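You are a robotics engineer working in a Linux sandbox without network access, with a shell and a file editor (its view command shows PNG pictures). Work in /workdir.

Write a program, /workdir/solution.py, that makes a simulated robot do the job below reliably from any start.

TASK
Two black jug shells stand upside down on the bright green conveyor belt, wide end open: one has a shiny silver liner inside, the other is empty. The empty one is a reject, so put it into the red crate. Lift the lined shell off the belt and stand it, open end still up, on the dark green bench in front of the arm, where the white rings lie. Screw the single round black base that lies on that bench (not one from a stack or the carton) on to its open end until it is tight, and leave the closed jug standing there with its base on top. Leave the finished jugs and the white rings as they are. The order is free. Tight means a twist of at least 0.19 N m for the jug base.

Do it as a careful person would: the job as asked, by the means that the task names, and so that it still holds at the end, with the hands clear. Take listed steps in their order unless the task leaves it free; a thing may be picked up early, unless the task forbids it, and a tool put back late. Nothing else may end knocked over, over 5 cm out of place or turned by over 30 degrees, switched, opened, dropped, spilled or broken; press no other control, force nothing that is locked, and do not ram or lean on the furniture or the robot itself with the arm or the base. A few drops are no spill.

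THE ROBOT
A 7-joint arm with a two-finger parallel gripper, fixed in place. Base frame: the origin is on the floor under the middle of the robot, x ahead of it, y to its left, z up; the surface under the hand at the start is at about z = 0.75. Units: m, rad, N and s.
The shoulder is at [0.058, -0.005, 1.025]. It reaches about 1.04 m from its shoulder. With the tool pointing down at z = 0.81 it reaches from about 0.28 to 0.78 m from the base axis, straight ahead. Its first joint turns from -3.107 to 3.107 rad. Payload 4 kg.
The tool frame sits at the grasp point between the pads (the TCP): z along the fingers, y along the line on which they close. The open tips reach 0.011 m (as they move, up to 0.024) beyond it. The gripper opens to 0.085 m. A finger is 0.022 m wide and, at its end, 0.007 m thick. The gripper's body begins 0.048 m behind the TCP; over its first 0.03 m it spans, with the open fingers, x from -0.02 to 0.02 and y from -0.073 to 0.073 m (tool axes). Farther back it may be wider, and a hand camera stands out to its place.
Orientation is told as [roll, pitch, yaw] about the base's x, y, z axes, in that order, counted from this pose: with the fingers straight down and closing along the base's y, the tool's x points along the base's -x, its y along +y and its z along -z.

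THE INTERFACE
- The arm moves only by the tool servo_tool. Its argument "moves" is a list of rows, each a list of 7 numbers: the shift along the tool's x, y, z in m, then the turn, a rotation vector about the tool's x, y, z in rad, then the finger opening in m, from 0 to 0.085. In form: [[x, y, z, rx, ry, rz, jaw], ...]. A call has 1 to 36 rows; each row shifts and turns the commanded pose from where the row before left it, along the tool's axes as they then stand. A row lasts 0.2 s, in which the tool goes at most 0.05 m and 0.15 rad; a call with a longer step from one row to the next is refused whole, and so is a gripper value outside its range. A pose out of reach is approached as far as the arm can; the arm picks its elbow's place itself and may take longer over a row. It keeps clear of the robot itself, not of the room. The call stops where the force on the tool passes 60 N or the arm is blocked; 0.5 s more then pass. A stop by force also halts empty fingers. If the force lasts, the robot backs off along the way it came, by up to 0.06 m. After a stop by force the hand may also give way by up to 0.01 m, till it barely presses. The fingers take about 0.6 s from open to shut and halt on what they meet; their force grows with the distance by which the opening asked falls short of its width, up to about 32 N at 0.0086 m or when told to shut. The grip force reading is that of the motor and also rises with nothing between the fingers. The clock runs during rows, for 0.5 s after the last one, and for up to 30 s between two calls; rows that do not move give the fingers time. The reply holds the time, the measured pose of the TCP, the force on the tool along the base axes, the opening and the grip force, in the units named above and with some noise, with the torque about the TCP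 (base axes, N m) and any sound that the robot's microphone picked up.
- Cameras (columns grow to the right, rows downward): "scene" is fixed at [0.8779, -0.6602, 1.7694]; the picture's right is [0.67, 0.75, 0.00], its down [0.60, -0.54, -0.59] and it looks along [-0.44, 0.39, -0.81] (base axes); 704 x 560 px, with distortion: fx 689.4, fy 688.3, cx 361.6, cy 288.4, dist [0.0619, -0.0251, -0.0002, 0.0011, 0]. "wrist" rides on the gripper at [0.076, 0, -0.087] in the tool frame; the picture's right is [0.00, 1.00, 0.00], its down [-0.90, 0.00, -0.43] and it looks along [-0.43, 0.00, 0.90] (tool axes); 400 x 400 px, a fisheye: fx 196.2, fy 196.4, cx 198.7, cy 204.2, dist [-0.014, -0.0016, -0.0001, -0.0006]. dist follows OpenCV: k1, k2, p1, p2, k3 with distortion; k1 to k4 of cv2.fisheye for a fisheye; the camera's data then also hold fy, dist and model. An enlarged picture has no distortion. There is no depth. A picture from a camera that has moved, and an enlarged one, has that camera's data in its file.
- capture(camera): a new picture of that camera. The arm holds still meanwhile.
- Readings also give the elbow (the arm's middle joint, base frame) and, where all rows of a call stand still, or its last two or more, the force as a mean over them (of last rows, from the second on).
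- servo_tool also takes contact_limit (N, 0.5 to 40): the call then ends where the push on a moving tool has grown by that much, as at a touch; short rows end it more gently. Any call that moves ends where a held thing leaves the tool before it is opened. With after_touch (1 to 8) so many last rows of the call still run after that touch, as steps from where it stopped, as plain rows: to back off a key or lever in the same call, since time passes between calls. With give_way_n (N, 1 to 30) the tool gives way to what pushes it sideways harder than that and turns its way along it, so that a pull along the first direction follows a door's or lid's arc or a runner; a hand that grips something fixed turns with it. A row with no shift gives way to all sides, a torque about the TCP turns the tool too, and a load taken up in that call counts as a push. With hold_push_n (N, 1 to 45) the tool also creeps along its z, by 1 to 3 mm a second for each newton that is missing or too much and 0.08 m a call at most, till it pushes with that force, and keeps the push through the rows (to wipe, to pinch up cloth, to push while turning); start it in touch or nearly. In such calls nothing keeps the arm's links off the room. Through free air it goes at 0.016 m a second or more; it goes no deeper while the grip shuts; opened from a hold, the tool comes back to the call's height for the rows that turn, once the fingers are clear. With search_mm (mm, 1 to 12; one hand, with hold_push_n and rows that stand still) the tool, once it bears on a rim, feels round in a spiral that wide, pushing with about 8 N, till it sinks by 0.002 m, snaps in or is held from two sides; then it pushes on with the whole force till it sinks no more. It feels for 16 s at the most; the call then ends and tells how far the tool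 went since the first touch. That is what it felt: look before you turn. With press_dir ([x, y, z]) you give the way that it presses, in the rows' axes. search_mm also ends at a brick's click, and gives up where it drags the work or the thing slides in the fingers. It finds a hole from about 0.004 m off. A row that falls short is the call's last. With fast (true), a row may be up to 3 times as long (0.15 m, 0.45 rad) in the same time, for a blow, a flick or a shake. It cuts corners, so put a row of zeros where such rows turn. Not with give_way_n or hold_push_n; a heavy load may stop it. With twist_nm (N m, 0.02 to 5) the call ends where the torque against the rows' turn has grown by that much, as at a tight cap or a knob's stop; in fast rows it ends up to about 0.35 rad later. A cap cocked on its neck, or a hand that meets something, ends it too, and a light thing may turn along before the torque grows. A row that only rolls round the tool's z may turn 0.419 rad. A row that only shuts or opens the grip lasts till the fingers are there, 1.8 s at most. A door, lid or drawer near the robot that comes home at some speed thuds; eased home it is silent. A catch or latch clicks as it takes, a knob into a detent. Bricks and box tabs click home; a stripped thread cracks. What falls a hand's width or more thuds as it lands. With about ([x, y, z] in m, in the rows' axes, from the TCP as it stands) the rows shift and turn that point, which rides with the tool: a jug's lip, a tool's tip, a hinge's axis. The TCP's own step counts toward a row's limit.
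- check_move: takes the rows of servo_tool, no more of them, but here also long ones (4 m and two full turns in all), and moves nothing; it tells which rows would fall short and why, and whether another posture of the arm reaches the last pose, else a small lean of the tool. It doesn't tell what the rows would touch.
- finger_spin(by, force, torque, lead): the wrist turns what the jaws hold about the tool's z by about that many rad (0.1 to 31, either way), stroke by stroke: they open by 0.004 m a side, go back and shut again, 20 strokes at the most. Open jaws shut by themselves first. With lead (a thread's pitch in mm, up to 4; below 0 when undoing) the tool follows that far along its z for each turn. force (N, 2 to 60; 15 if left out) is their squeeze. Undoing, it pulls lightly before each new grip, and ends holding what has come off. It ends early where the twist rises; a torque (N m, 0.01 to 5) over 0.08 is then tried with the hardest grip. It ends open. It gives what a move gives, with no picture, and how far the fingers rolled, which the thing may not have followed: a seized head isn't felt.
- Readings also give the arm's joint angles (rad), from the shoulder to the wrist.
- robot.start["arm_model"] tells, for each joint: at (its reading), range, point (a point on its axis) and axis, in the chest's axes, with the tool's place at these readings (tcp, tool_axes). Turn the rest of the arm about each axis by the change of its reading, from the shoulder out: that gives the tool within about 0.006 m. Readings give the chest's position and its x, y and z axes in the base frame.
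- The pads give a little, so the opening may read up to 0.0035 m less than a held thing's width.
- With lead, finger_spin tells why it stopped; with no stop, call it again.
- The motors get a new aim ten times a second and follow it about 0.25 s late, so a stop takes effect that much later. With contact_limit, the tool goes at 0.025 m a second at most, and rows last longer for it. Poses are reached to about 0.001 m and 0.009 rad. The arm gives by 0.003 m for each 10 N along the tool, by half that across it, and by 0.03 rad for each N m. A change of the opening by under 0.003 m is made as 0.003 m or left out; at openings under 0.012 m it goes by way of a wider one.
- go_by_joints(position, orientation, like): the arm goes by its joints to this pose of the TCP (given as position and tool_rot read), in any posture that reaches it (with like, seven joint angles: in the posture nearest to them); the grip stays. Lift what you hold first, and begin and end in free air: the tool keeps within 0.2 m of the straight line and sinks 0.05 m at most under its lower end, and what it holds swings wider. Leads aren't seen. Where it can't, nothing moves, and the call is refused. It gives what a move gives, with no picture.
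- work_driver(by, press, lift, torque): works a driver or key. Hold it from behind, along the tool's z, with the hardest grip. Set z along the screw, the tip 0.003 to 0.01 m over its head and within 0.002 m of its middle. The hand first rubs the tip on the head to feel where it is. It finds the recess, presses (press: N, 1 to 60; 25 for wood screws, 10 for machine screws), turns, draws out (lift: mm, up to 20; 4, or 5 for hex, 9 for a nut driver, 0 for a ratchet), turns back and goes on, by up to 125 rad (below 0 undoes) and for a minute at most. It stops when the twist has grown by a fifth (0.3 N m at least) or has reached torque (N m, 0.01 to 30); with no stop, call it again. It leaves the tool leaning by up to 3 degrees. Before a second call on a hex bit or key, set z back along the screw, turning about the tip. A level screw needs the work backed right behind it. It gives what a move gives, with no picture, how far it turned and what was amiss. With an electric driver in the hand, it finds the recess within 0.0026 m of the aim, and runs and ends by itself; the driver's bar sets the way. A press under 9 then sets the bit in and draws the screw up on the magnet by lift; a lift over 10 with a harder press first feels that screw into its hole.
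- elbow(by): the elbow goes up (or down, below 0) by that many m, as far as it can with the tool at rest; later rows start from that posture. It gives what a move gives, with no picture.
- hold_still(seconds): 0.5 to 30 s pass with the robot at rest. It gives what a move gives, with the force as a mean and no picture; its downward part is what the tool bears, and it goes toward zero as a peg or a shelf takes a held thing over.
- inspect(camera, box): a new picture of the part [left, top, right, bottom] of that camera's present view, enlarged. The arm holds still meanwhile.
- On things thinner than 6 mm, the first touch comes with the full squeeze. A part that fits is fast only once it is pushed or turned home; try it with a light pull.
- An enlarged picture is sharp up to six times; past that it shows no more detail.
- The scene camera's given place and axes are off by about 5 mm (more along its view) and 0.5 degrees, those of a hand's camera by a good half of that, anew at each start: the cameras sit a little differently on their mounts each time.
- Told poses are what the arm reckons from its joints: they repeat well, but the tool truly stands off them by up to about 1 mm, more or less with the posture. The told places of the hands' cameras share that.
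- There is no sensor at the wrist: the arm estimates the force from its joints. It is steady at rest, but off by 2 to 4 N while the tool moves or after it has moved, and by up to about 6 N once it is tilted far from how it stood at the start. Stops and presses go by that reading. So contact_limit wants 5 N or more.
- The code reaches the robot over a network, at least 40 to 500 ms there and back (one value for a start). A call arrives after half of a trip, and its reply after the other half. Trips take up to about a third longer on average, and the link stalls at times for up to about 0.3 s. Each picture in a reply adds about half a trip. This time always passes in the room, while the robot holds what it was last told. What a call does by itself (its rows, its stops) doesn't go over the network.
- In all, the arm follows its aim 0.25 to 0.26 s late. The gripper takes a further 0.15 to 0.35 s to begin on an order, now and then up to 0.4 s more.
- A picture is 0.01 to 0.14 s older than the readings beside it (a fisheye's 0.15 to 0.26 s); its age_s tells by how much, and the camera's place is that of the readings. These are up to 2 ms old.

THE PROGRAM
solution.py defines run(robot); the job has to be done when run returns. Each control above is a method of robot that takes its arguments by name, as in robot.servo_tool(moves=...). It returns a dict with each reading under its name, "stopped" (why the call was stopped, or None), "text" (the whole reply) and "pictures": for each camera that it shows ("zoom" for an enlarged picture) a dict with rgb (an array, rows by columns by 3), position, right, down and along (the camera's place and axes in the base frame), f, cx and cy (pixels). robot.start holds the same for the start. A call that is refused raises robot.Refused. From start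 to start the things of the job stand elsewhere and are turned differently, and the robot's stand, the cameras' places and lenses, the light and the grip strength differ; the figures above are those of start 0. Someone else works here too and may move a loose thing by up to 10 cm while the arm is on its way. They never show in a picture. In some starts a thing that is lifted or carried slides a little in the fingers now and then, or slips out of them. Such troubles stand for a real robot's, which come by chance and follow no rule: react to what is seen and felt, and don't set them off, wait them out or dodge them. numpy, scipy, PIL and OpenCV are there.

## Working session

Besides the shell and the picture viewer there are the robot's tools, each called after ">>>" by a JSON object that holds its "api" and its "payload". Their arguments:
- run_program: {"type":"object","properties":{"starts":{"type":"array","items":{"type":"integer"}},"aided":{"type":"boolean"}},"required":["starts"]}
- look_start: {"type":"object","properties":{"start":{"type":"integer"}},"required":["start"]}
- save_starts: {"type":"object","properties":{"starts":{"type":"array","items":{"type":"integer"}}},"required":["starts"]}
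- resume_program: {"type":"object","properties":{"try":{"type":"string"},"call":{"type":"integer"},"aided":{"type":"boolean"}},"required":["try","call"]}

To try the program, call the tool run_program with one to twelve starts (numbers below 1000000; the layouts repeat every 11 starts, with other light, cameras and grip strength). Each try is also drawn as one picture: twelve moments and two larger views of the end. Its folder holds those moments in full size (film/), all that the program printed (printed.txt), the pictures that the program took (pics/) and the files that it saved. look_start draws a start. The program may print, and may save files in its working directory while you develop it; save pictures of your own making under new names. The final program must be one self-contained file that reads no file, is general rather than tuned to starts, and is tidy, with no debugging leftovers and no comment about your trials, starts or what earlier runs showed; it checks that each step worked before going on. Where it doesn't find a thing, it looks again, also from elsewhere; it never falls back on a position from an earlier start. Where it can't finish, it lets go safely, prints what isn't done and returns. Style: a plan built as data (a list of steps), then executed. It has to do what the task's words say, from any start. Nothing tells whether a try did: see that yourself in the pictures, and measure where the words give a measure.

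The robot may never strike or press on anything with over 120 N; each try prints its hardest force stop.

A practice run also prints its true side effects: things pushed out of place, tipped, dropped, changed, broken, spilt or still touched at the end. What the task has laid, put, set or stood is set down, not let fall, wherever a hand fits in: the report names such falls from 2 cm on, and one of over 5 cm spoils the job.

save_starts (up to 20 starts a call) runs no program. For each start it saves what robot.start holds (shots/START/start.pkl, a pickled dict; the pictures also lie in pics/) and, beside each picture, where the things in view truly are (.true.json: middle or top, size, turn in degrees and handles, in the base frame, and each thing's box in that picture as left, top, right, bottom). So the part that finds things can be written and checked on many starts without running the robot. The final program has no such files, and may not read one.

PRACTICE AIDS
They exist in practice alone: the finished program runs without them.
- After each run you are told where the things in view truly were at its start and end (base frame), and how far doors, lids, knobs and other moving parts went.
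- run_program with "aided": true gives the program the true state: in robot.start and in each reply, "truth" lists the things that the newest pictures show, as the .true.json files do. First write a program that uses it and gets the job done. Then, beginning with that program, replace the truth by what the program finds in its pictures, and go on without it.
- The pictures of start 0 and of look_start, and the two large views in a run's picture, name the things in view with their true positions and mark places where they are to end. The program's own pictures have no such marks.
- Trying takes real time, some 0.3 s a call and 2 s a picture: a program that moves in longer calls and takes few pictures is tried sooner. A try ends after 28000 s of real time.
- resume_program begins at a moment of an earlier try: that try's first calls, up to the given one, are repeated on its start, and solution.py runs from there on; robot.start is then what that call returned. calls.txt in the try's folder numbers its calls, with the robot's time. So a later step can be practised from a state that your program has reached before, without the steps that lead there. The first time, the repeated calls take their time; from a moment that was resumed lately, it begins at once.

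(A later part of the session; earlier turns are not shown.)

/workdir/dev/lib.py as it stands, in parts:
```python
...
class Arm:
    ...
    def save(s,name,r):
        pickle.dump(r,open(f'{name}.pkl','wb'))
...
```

>>> {"api": "run_program", "payload": {"starts": [164,165,166,167,168,169,170,171,172,173,174,175], "aided": false}}

```text
start 164: the program ran to its end; ended at 288 s after 179 calls; force stops 0; side effects: none; picture: runs/058_start164/film.png
truly, at the start (base frame, m): empty jug shell middle [0.698, 0.135, 0.848], turned 2.0 degrees; reject crate middle [0.41, 0.27, 0.82], turned -90.0 degrees; jug shell middle [0.72, -0.065, 0.848], turned 60.0 degrees; near bench top [0.408, -0.2, 0.75], turned -90.0 degrees; silicone seal ring middle [0.31, 0.031, 0.752], turned -70.0 degrees
truly, at the end (base frame, m): empty jug shell middle [0.397, 0.264, 0.849], turned 30.0 degrees; reject crate middle [0.41, 0.27, 0.82], turned -90.0 degrees; jug shell middle [0.481, -0.184, 0.845], turned -86.0 degrees; near bench top [0.408, -0.2, 0.75], turned -90.0 degrees; jug base middle [0.482, -0.2, 0.938], turned -109.0 degrees; pressure screw middle [0.482, -0.2, 0.938], turned to 0.5 degrees (shut 0.0, open 900.0); silicone seal ring middle [0.503, -0.018, 0.752], turned -50.0 degrees; silicone seal ring middle [0.31, 0.031, 0.752], turned -70.0 degrees
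truly, parts that move: pressure screw turns from 0 (shut) to 900 (open) degrees: 0 at the start, 0 to 0.5 on the way, 0.5 at the end

start 165: the program ran to its end; ended at 380 s after 225 calls; force stops 0; side effects: none; picture: runs/058_start165/film.png
truly, at the start (base frame, m): empty jug shell middle [0.68, -0.346, 0.848], turned -135.0 degrees; reject crate middle [0.537, 0.018, 0.82], turned -142.0 degrees; jug shell middle [0.534, -0.484, 0.848], turned 15.0 degrees; near bench top [0.218, -0.359, 0.75], turned -135.0 degrees; silicone seal ring middle [0.313, -0.126, 0.752], turned -115.0 degrees; silicone seal ring middle [0.414, -0.297, 0.752], turned -95.0 degrees
truly, at the end (base frame, m): empty jug shell middle [0.543, 0.036, 0.849], turned -100.0 degrees; reject crate middle [0.537, 0.018, 0.82], turned -142.0 degrees; jug shell middle [0.266, -0.394, 0.845], turned -151.0 degrees; near bench top [0.218, -0.359, 0.75], turned -135.0 degrees; jug base middle [0.252, -0.402, 0.938], turned -173.0 degrees; pressure screw middle [0.252, -0.402, 0.938], turned to 0.0 degrees (shut 0.0, open 900.0); silicone seal ring middle [0.313, -0.126, 0.752], turned -115.0 degrees
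truly, parts that move: pressure screw turns from 0 (shut) to 900 (open) degrees: 0 at the start, 0 to 0 on the way, 0 at the end; pressure screw turns from 0 (shut) to 900 (open) degrees: 0 at the start, 0 to 0 on the way, 0 at the end; pressure screw turns from 0 (shut) to 900 (open) degrees: 0 at the start, 0 to 0 on the way, 0 at the end
Trying to set the base on the lined shell: the fingers do not get down beside the base's screw

start 166: the program ran to its end; ended at 318 s after 177 calls; force stops 0; side effects: none; picture: runs/058_start166/film.png
truly, at the start (base frame, m): empty jug shell middle [0.675, 0.236, 0.848], turned -90.0 degrees; reject crate middle [0.332, 0.404, 0.82], turned 69.0 degrees; jug shell middle [0.67, 0.035, 0.848], turned 60.0 degrees; near bench top [0.358, -0.1, 0.75], turned -90.0 degrees; silicone seal ring middle [0.26, 0.131, 0.752], turned -70.0 degrees; silicone seal ring middle [0.453, 0.082, 0.752], turned -50.0 degrees; silicone seal ring middle [0.29, -0.015, 0.752], turned -90.0 degrees; jug shell's liner middle [0.678, 0.048, 0.855], turned -100.0 degrees
truly, at the end (base frame, m): empty jug shell middle [0.32, 0.424, 0.849], turned -52.0 degrees; reject crate middle [0.332, 0.404, 0.82], turned 69.0 degrees; jug shell middle [0.409, -0.09, 0.845], turned -71.0 degrees; jug base middle [0.414, -0.105, 0.938], turned -83.0 degrees; pressure screw middle [0.414, -0.105, 0.938], turned to 1.4 degrees (shut 0.0, open 900.0); silicone seal ring middle [0.453, 0.082, 0.752], turned -50.0 degrees
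truly, parts that move: pressure screw turns from 0 (shut) to 900 (open) degrees: 0 at the start, 0 to 1.4 on the way, 1.4 at the end; pressure screw turns from 0 (shut) to 900 (open) degrees: 0.1 at the start, 0.1 to 0.1 on the way, 0.1 at the end; pressure screw turns from 0 (shut) to 900 (open) degrees: 0 at the start, 0 to 0 on the way, 0 at the end

start 167: the program ran to its end; ended at 309 s after 178 calls; force stops 0; side effects: none; picture: runs/058_start167/film.png
truly, at the start (base frame, m): empty jug shell middle [0.725, 0.136, 0.848], turned -90.0 degrees; reject crate middle [0.346, 0.302, 0.82], turned 89.0 degrees; jug shell middle [0.72, -0.065, 0.848], turned 60.0 degrees; near bench top [0.408, -0.2, 0.75], turned -90.0 degrees; silicone seal ring middle [0.341, -0.115, 0.752], turned -90.0 degrees; silicone seal ring middle [0.31, 0.032, 0.752], turned -70.0 degrees
truly, at the end (base frame, m): empty jug shell middle [0.342, 0.323, 0.849], turned -53.0 degrees; reject crate middle [0.346, 0.302, 0.82], turned 89.0 degrees; jug shell middle [0.459, -0.192, 0.845], turned -86.0 degrees; near bench top [0.408, -0.2, 0.75], turned -90.0 degrees; jug base middle [0.46, -0.208, 0.938], turned -112.0 degrees; pressure screw middle [0.46, -0.208, 0.938], turned to 0.0 degrees (shut 0.0, open 900.0); silicone seal ring middle [0.503, -0.018, 0.752], turned -50.0 degrees
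truly, parts that move: pressure screw turns from 0 (shut) to 900 (open) degrees: 0 at the start, 0 to 0 on the way, 0 at the end

start 168: the program ran to its end; ended at 289 s after 181 calls; force stops 0; side effects: none; picture: runs/058_start168/film.png
truly, at the start (base frame, m): empty jug shell middle [0.675, 0.236, 0.848], turned -90.0 degrees; reject crate middle [0.305, 0.45, 0.82], turned 90.0 degrees; jug shell middle [0.67, 0.035, 0.848], turned 60.0 degrees; near bench top [0.358, -0.1, 0.75], turned -90.0 degrees; silicone seal ring middle [0.632, -0.268, 0.925], turned 68.0 degrees
truly, at the end (base frame, m): empty jug shell middle [0.29, 0.459, 0.849], turned -37.0 degrees; reject crate middle [0.305, 0.45, 0.82], turned 90.0 degrees; jug shell middle [0.41, -0.091, 0.845], turned -83.0 degrees; jug base middle [0.412, -0.107, 0.938], turned -94.0 degrees; pressure screw middle [0.412, -0.107, 0.938], turned to 0.2 degrees (shut 0.0, open 900.0); silicone seal ring middle [0.453, 0.082, 0.752], turned -50.0 degrees
truly, parts that move: pressure screw turns from 0 (shut) to 900 (open) degrees: 0 at the start, 0 to 0.2 on the way, 0.2 at the end; pressure screw turns from 0 (shut) to 900 (open) degrees: 0.2 at the start, 0.2 to 0.2 on the way, 0.2 at the end; pressure screw turns from 0 (shut) to 900 (open) degrees: 0 at the start, 0 to 0 on the way, 0 at the end

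start 169: the program ran to its end; ended at 389 s after 179 calls; force stops 0; side effects: none; picture: runs/058_start169/film.png
truly, at the start (base frame, m): empty jug shell middle [0.725, 0.136, 0.848], turned -90.0 degrees; reject crate middle [0.392, 0.277, 0.82], turned 83.0 degrees; jug shell middle [0.72, -0.065, 0.848], turned 60.0 degrees; near bench top [0.408, -0.2, 0.75], turned -90.0 degrees; silicone seal ring middle [0.31, 0.031, 0.752], turned -70.0 degrees
truly, at the end (base frame, m): empty jug shell middle [0.381, 0.295, 0.849], turned -59.0 degrees; reject crate middle [0.392, 0.277, 0.82], turned 83.0 degrees; jug shell middle [0.456, -0.195, 0.845], turned -84.0 degrees; near bench top [0.408, -0.2, 0.75], turned -90.0 degrees; jug base middle [0.458, -0.211, 0.938], turned -113.0 degrees; pressure screw middle [0.458, -0.211, 0.938], turned to 1.6 degrees (shut 0.0, open 900.0); silicone seal ring middle [0.503, -0.018, 0.752], turned -50.0 degrees
truly, parts that move: pressure screw turns from 0 (shut) to 900 (open) degrees: 0 at the start, 0 to 1.6 on the way, 1.6 at the end

start 170: the program ran to its end; ended at 328 s after 196 calls; force stops 0; side effects: none; picture: runs/058_start170/film.png
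truly, at the start (base frame, m): empty jug shell middle [0.678, -0.335, 0.848], turned -39.0 degrees; reject crate middle [0.586, 0.031, 0.82], turned 47.0 degrees; jug shell middle [0.534, -0.484, 0.848], turned 15.0 degrees; near bench top [0.218, -0.359, 0.75], turned -135.0 degrees; jug base middle [0.034, -0.458, 0.758], turned -135.0 degrees
truly, at the end (base frame, m): empty jug shell middle [0.574, 0.039, 0.849], turned -1.0 degrees; reject crate middle [0.586, 0.031, 0.82], turned 47.0 degrees; jug shell middle [0.263, -0.394, 0.845], turned -140.0 degrees; near bench top [0.218, -0.359, 0.75], turned -135.0 degrees; jug base middle [0.251, -0.404, 0.938], turned -163.0 degrees; pressure screw middle [0.251, -0.404, 0.938], turned to 0.2 degrees (shut 0.0, open 900.0); silicone seal ring middle [0.313, -0.126, 0.752], turned -115.0 degrees
truly, parts that move: pressure screw turns from 0 (shut) to 900 (open) degrees: 0 at the start, 0 to 0.2 on the way, 0.2 at the end
Trying to calibrate the wrist camera on the base: the looks at the base do not agree

start 171: the program ran to its end; ended at 347 s after 183 calls; force stops 0; side effects: none; picture: runs/058_start171/film.png
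truly, at the start (base frame, m): empty jug shell middle [0.68, -0.346, 0.848], turned -135.0 degrees; reject crate middle [0.565, -0.008, 0.82], turned 60.0 degrees; jug shell middle [0.534, -0.485, 0.848], turned 15.0 degrees; near bench top [0.218, -0.359, 0.75], turned -135.0 degrees; silicone seal ring middle [0.414, -0.297, 0.752], turned -95.0 degrees; silicone seal ring middle [0.313, -0.126, 0.752], turned -115.0 degrees; jug shell's liner middle [0.549, -0.48, 0.855], turned -145.0 degrees; silicone seal ring middle [0.23, -0.252, 0.752], turned -135.0 degrees
truly, at the end (base frame, m): empty jug shell middle [0.569, 0.011, 0.849], turned -105.0 degrees; reject crate middle [0.565, -0.008, 0.82], turned 60.0 degrees; jug shell middle [0.26, -0.403, 0.845], turned -143.0 degrees; near bench top [0.218, -0.359, 0.75], turned -135.0 degrees; jug base middle [0.247, -0.413, 0.938], turned -165.0 degrees; pressure screw middle [0.247, -0.413, 0.938], turned to 0.0 degrees (shut 0.0, open 900.0); silicone seal ring middle [0.313, -0.126, 0.752], turned -115.0 degrees; silicone seal ring middle [0.414, -0.297, 0.752], turned -95.0 degrees
truly, parts that move: pressure screw turns from 0 (shut) to 900 (open) degrees: 0 at the start, 0 to 0 on the way, 0 at the end; pressure screw turns from 0 (shut) to 900 (open) degrees: 0 at the start, 0 to 0 on the way, 0 at the end; pressure screw turns from 0 (shut) to 900 (open) degrees: 0 at the start, 0 to 0 on the way, 0 at the end

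start 172: the program ran to its end; ended at 290 s after 180 calls; force stops 0; side effects: none; picture: runs/058_start172/film.png
truly, at the start (base frame, m): empty jug shell middle [0.689, -0.353, 0.848], turned 113.0 degrees; reject crate middle [0.523, 0.021, 0.82], turned 50.0 degrees; jug shell middle [0.534, -0.484, 0.848], turned 15.0 degrees; near bench top [0.218, -0.359, 0.75], turned -135.0 degrees; jug base middle [0.034, -0.458, 0.758], turned -135.0 degrees; pressure screw middle [0.034, -0.458, 0.758], turned to 0.0 degrees (shut 0.0, open 900.0); silicone seal ring middle [0.23, -0.252, 0.752], turned -135.0 degrees; silicone seal ring middle [0.293, -0.672, 0.925], turned 23.0 degrees; vacuum jug middle [0.289, -0.656, 0.855], turned -76.0 degrees
truly, at the end (base frame, m): empty jug shell middle [0.54, 0.011, 0.849], turned 143.0 degrees; reject crate middle [0.523, 0.021, 0.82], turned 50.0 degrees; jug shell middle [0.262, -0.4, 0.845], turned -139.0 degrees; near bench top [0.218, -0.359, 0.75], turned -135.0 degrees; jug base middle [0.25, -0.41, 0.938], turned -163.0 degrees; pressure screw middle [0.25, -0.41, 0.938], turned to 0.6 degrees (shut 0.0, open 900.0); silicone seal ring middle [0.313, -0.126, 0.752], turned -115.0 degrees; silicone seal ring middle [0.414, -0.297, 0.752], turned -95.0 degrees
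truly, parts that move: pressure screw turns from 0 (shut) to 900 (open) degrees: 0 at the start, 0 to 0.6 on the way, 0.6 at the end; pressure screw turns from 0 (shut) to 900 (open) degrees: 0.6 at the start, 0.6 to 0.6 on the way, 0.6 at the end; pressure screw turns from 0 (shut) to 900 (open) degrees: 0 at the start, 0 to 0 on the way, 0 at the end

start 173: the program ran to its end; ended at 312 s after 178 calls; force stops 0; side effects: none; picture: runs/058_start173/film.png
truly, at the start (base frame, m): empty jug shell middle [0.644, -0.381, 0.848], turned -135.0 degrees; reject crate middle [0.536, -0.013, 0.82], turned -132.0 degrees; jug shell middle [0.498, -0.52, 0.848], turned 15.0 degrees; near bench top [0.183, -0.395, 0.75], turned -135.0 degrees; jug base middle [-0.001, -0.494, 0.758], turned -135.0 degrees; pressure screw middle [-0.001, -0.494, 0.758], turned to 0.0 degrees (shut 0.0, open 900.0); silicone seal ring middle [0.195, -0.287, 0.752], turned -135.0 degrees; silicone seal ring middle [0.258, -0.707, 0.925], turned 23.0 degrees
truly, at the end (base frame, m): empty jug shell middle [0.544, 0.001, 0.849], turned -101.0 degrees; reject crate middle [0.536, -0.013, 0.82], turned -132.0 degrees; jug shell middle [0.226, -0.432, 0.845], turned -134.0 degrees; near bench top [0.183, -0.395, 0.75], turned -135.0 degrees; jug base middle [0.214, -0.443, 0.938], turned -157.0 degrees; pressure screw middle [0.214, -0.443, 0.938], turned to 0.7 degrees (shut 0.0, open 900.0); silicone seal ring middle [0.277, -0.162, 0.752], turned -115.0 degrees; silicone seal ring middle [0.378, -0.333, 0.752], turned -95.0 degrees
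truly, parts that move: pressure screw turns from 0 (shut) to 900 (open) degrees: 0 at the start, 0 to 0.7 on the way, 0.7 at the end; pressure screw turns from 0 (shut) to 900 (open) degrees: 0.6 at the start, 0.6 to 0.6 on the way, 0.6 at the end; pressure screw turns from 0 (shut) to 900 (open) degrees: 0 at the start, 0 to 0 on the way, 0 at the end

start 174: the program ran to its end; ended at 292 s after 177 calls; force stops 0; side effects: none; picture: runs/058_start174/film.png
truly, at the start (base frame, m): empty jug shell middle [0.725, 0.136, 0.848], turned -90.0 degrees; reject crate middle [0.426, 0.304, 0.82], turned -86.0 degrees; jug shell middle [0.72, -0.065, 0.848], turned 60.0 degrees; near bench top [0.408, -0.2, 0.75], turned -90.0 degrees
truly, at the end (base frame, m): empty jug shell middle [0.421, 0.32, 0.849], turned -61.0 degrees; reject crate middle [0.426, 0.304, 0.82], turned -86.0 degrees; jug shell middle [0.461, -0.201, 0.845], turned -97.0 degrees; near bench top [0.408, -0.2, 0.75], turned -90.0 degrees; jug base middle [0.459, -0.217, 0.938], turned -123.0 degrees; pressure screw middle [0.459, -0.217, 0.938], turned to 2.0 degrees (shut 0.0, open 900.0); silicone seal ring middle [0.503, -0.018, 0.752], turned -50.0 degrees
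truly, parts that move: pressure screw turns from 0 (shut) to 900 (open) degrees: 0 at the start, 0 to 2 on the way, 2 at the end

start 175: the program ran to its end; ended at 348 s after 178 calls; force stops 0; side effects: none; picture: runs/058_start175/film.png
truly, at the start (base frame, m): empty jug shell middle [0.698, 0.135, 0.848], turned 2.0 degrees; reject crate middle [0.41, 0.27, 0.82], turned -90.0 degrees; jug shell middle [0.72, -0.065, 0.848], turned 60.0 degrees; near bench top [0.408, -0.2, 0.75], turned -90.0 degrees
truly, at the end (base frame, m): empty jug shell middle [0.401, 0.269, 0.849], turned 29.0 degrees; reject crate middle [0.41, 0.27, 0.82], turned -90.0 degrees; jug shell middle [0.454, -0.198, 0.845], turned -76.0 degrees; jug base middle [0.458, -0.213, 0.938], turned -102.0 degrees; pressure screw middle [0.458, -0.213, 0.938], turned to 0.3 degrees (shut 0.0, open 900.0); silicone seal ring middle [0.503, -0.018, 0.752], turned -50.0 degrees
truly, parts that move: pressure screw turns from 0 (shut) to 900 (open) degrees: 0 at the start, 0 to 0.3 on the way, 0.3 at the end
```

```bash
cd /workdir && python - <<'P'
from PIL import Image, ImageDraw
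W,H=420,334
out=Image.new('RGB',(W*4,H*3))
for i,s in enumerate(range(164,176)):
    im=Image.open(f'runs/058_start{s}/film.png').convert('RGB').crop((994,400,1246,600)).resize((W,H),Image.LANCZOS)
    import glob
    fs=sorted(glob.glob(f'runs/058_start{s}/film/*'))
    if i==0: print(fs)
    ImageDraw.Draw(im).text((5,5),str(s),fill=(255,255,0))
    out.paste(im,((i%4)*W,(i//4)*H))
out.save('dev/ends_058.png')
P
for s in $(seq 164 175); do echo "$s: $(cat runs/058_start$s/printed.txt | tr '\n' '|')"; cmp -s solution.py runs/058_start$s/solution.py || echo differs; done; head -c 600 runs/058_start164/calls.txt; sed -n 138,146p runs/058_start164/calls.txt | cut -c1-300
```

```text
['runs/058_start164/film/00_0s.png', 'runs/058_start164/film/01_25s.png', 'runs/058_start164/film/02_38s.png', 'runs/058_start164/film/03_60s.png', 'runs/058_start164/film/04_78s.png', 'runs/058_start164/film/05_99s.png', 'runs/058_start164/film/06_126s.png', 'runs/058_start164/film/07_151s.png', 'runs/058_start164/film/08_179s.png', 'runs/058_start164/film/09_215s.png', 'runs/058_start164/film/10_258s.png', 'runs/058_start164/film/11_288s.png']
164: 
165: Trying to set the base on the lined shell: the fingers do not get down beside the base's screw|
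166: 
167: 
168: 
169: 
170: Trying to calibrate the wrist camera on the base: the looks at the base do not agree|
171: 
172: 
173: 
174: 
175: 
1 1.1 s servo_tool
2 13.4 s go_by_joints
3 14.6 s servo_tool
4 15.6 s hold_still
5 15.6 s capture
6 18.0 s servo_tool
7 19.1 s hold_still
8 19.1 s capture
9 21.5 s servo_tool
10 22.6 s hold_still
11 22.7 s capture
12 25.1 s servo_tool
13 26.1 s hold_still
14 26.1 s capture
15 26.2 s capture
16 33.1 s servo_tool
17 34.1 s hold_still
18 34.2 s capture
19 37.2 s servo_tool
20 38.3 s hold_still
21 38.3 s capture
22 41.3 s servo_tool
23 42.4 s hold_still
24 42.4 s capture
25 49.9 s servo_tool
26 50.9 s hold_still
27 51.0 s capture
28 53.2 s servo_tool
29 54.3 s hold_still
30 54.3 s capture
31 54.4 138 223.3 s servo_tool
139 224.2 s servo_tool
140 225.2 s servo_tool
141 226.1 s servo_tool
142 227.1 s servo_tool
143 228.0 s servo_tool
144 230.2 s servo_tool
145 232.1 s servo_tool
146 233.2 s hold_still
```

View /workdir/dev/ends_058.png

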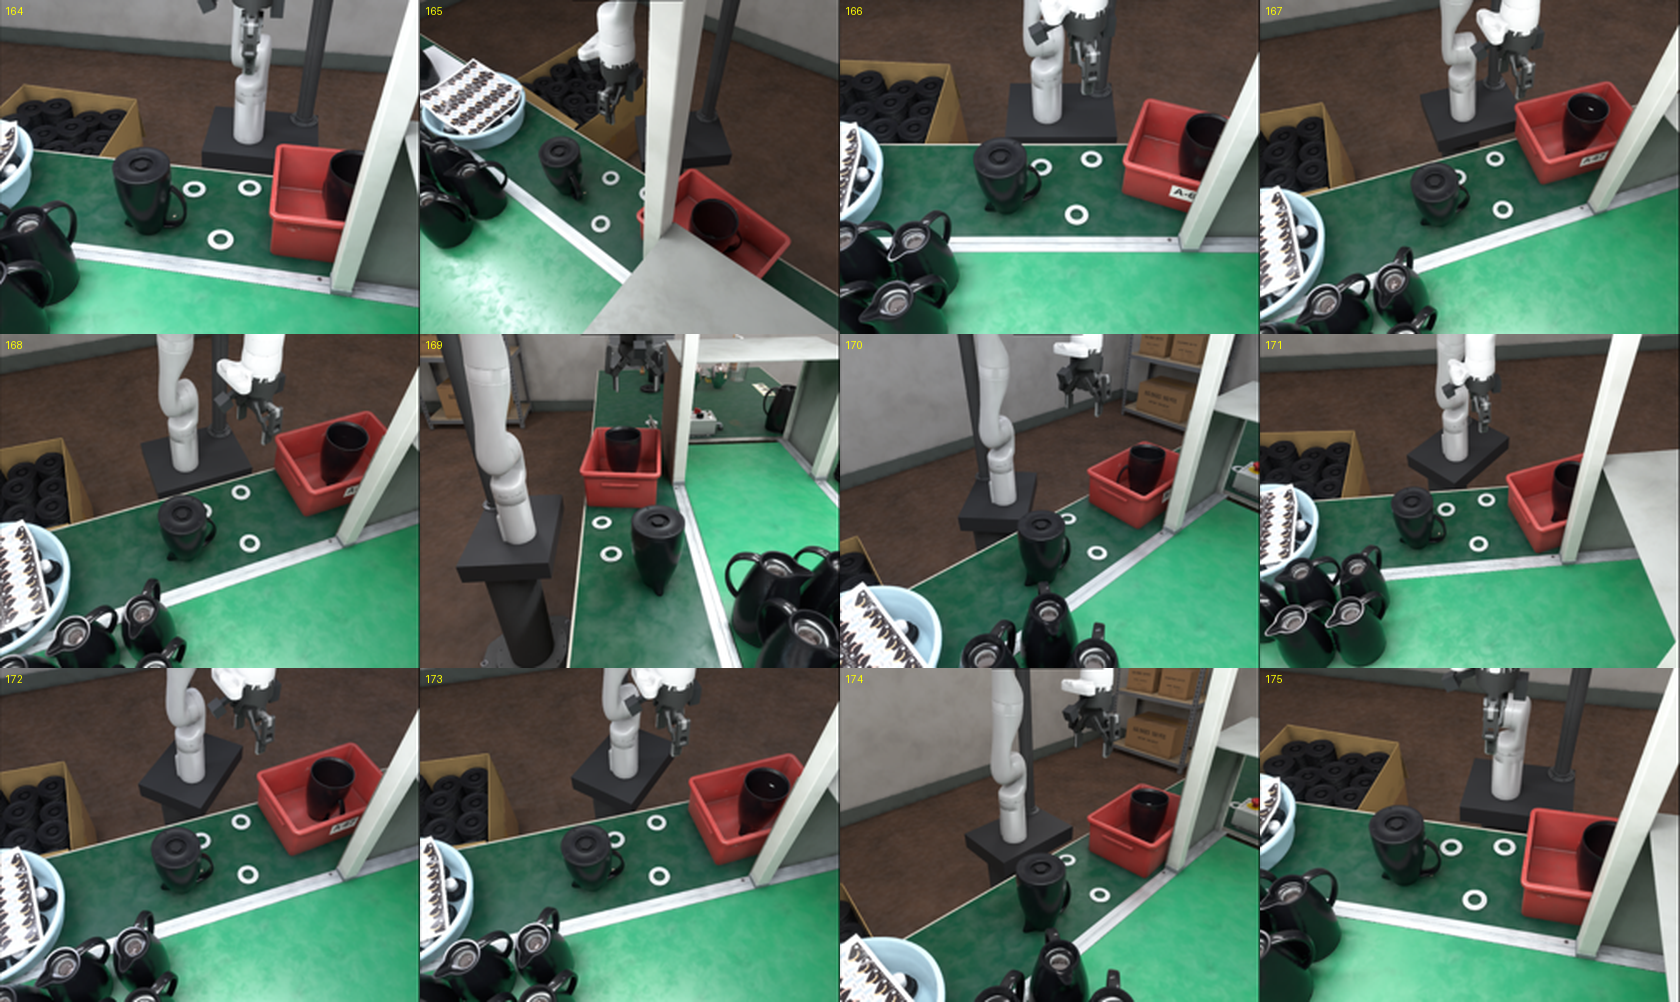

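View /workdir/runs/058_start165/film.png

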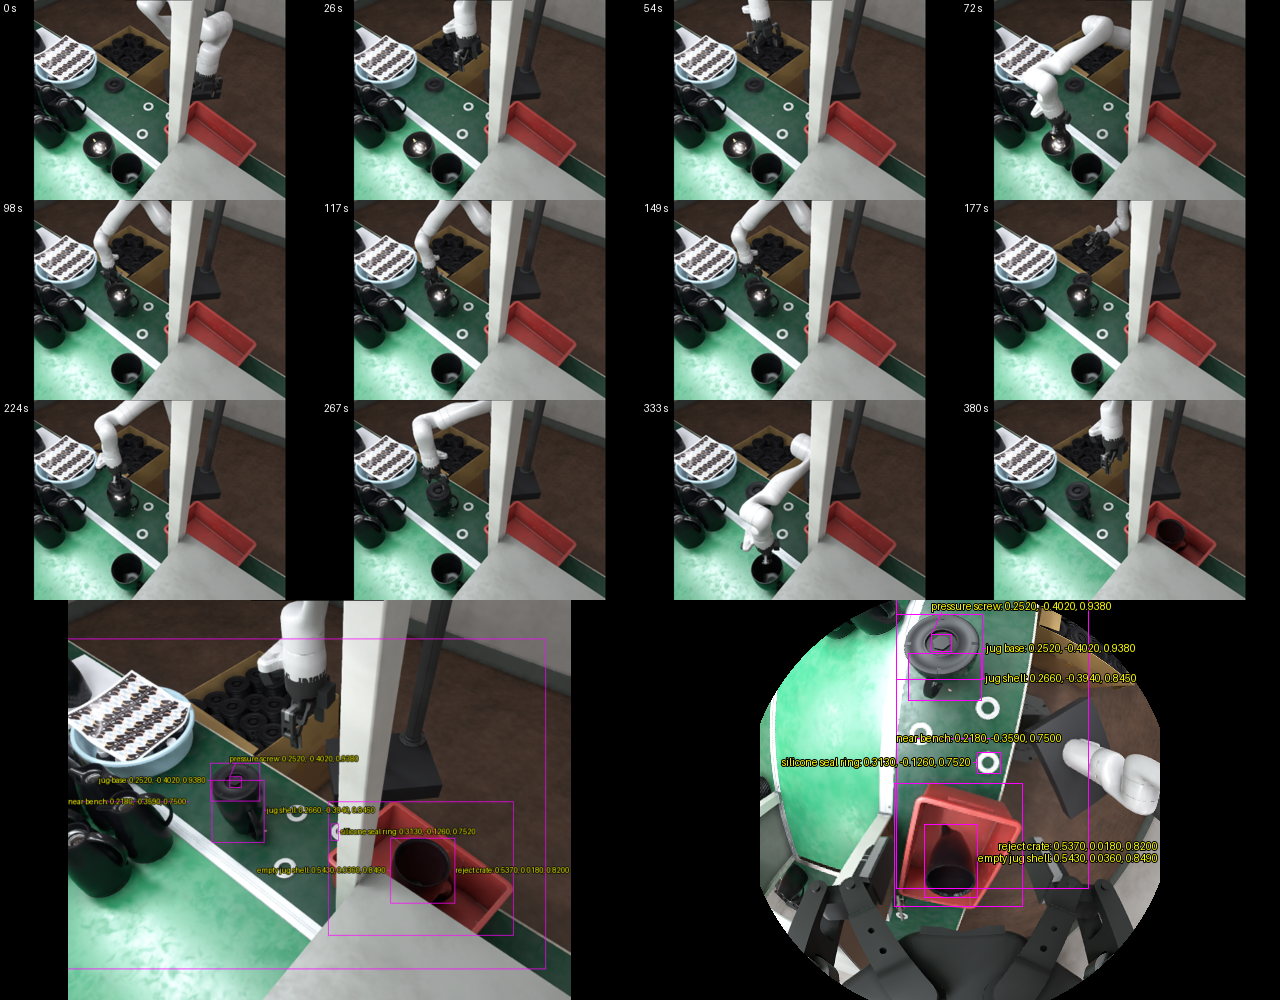

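View /workdir/runs/058_start170/film.png

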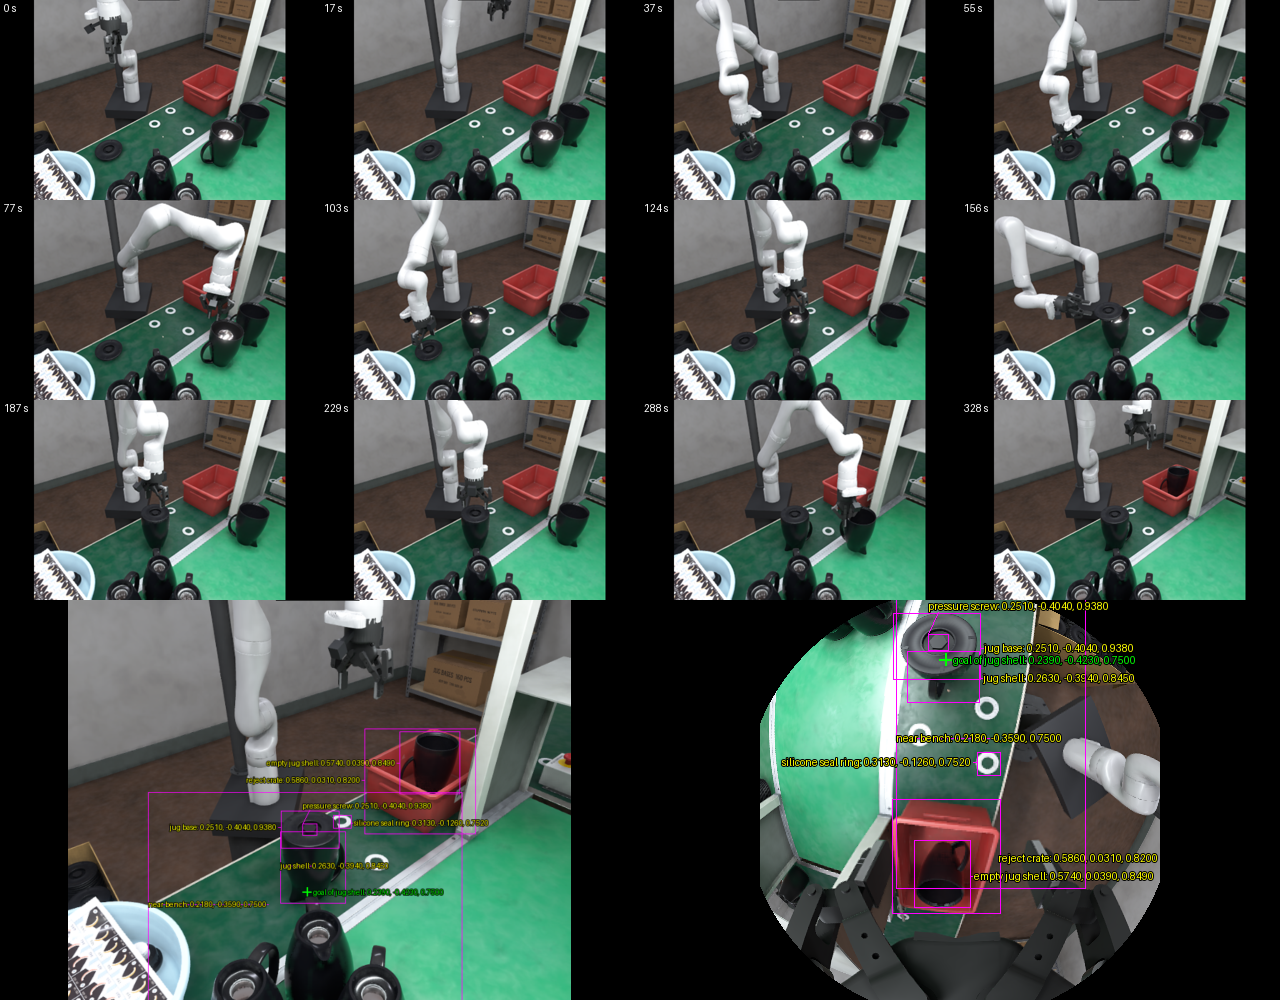

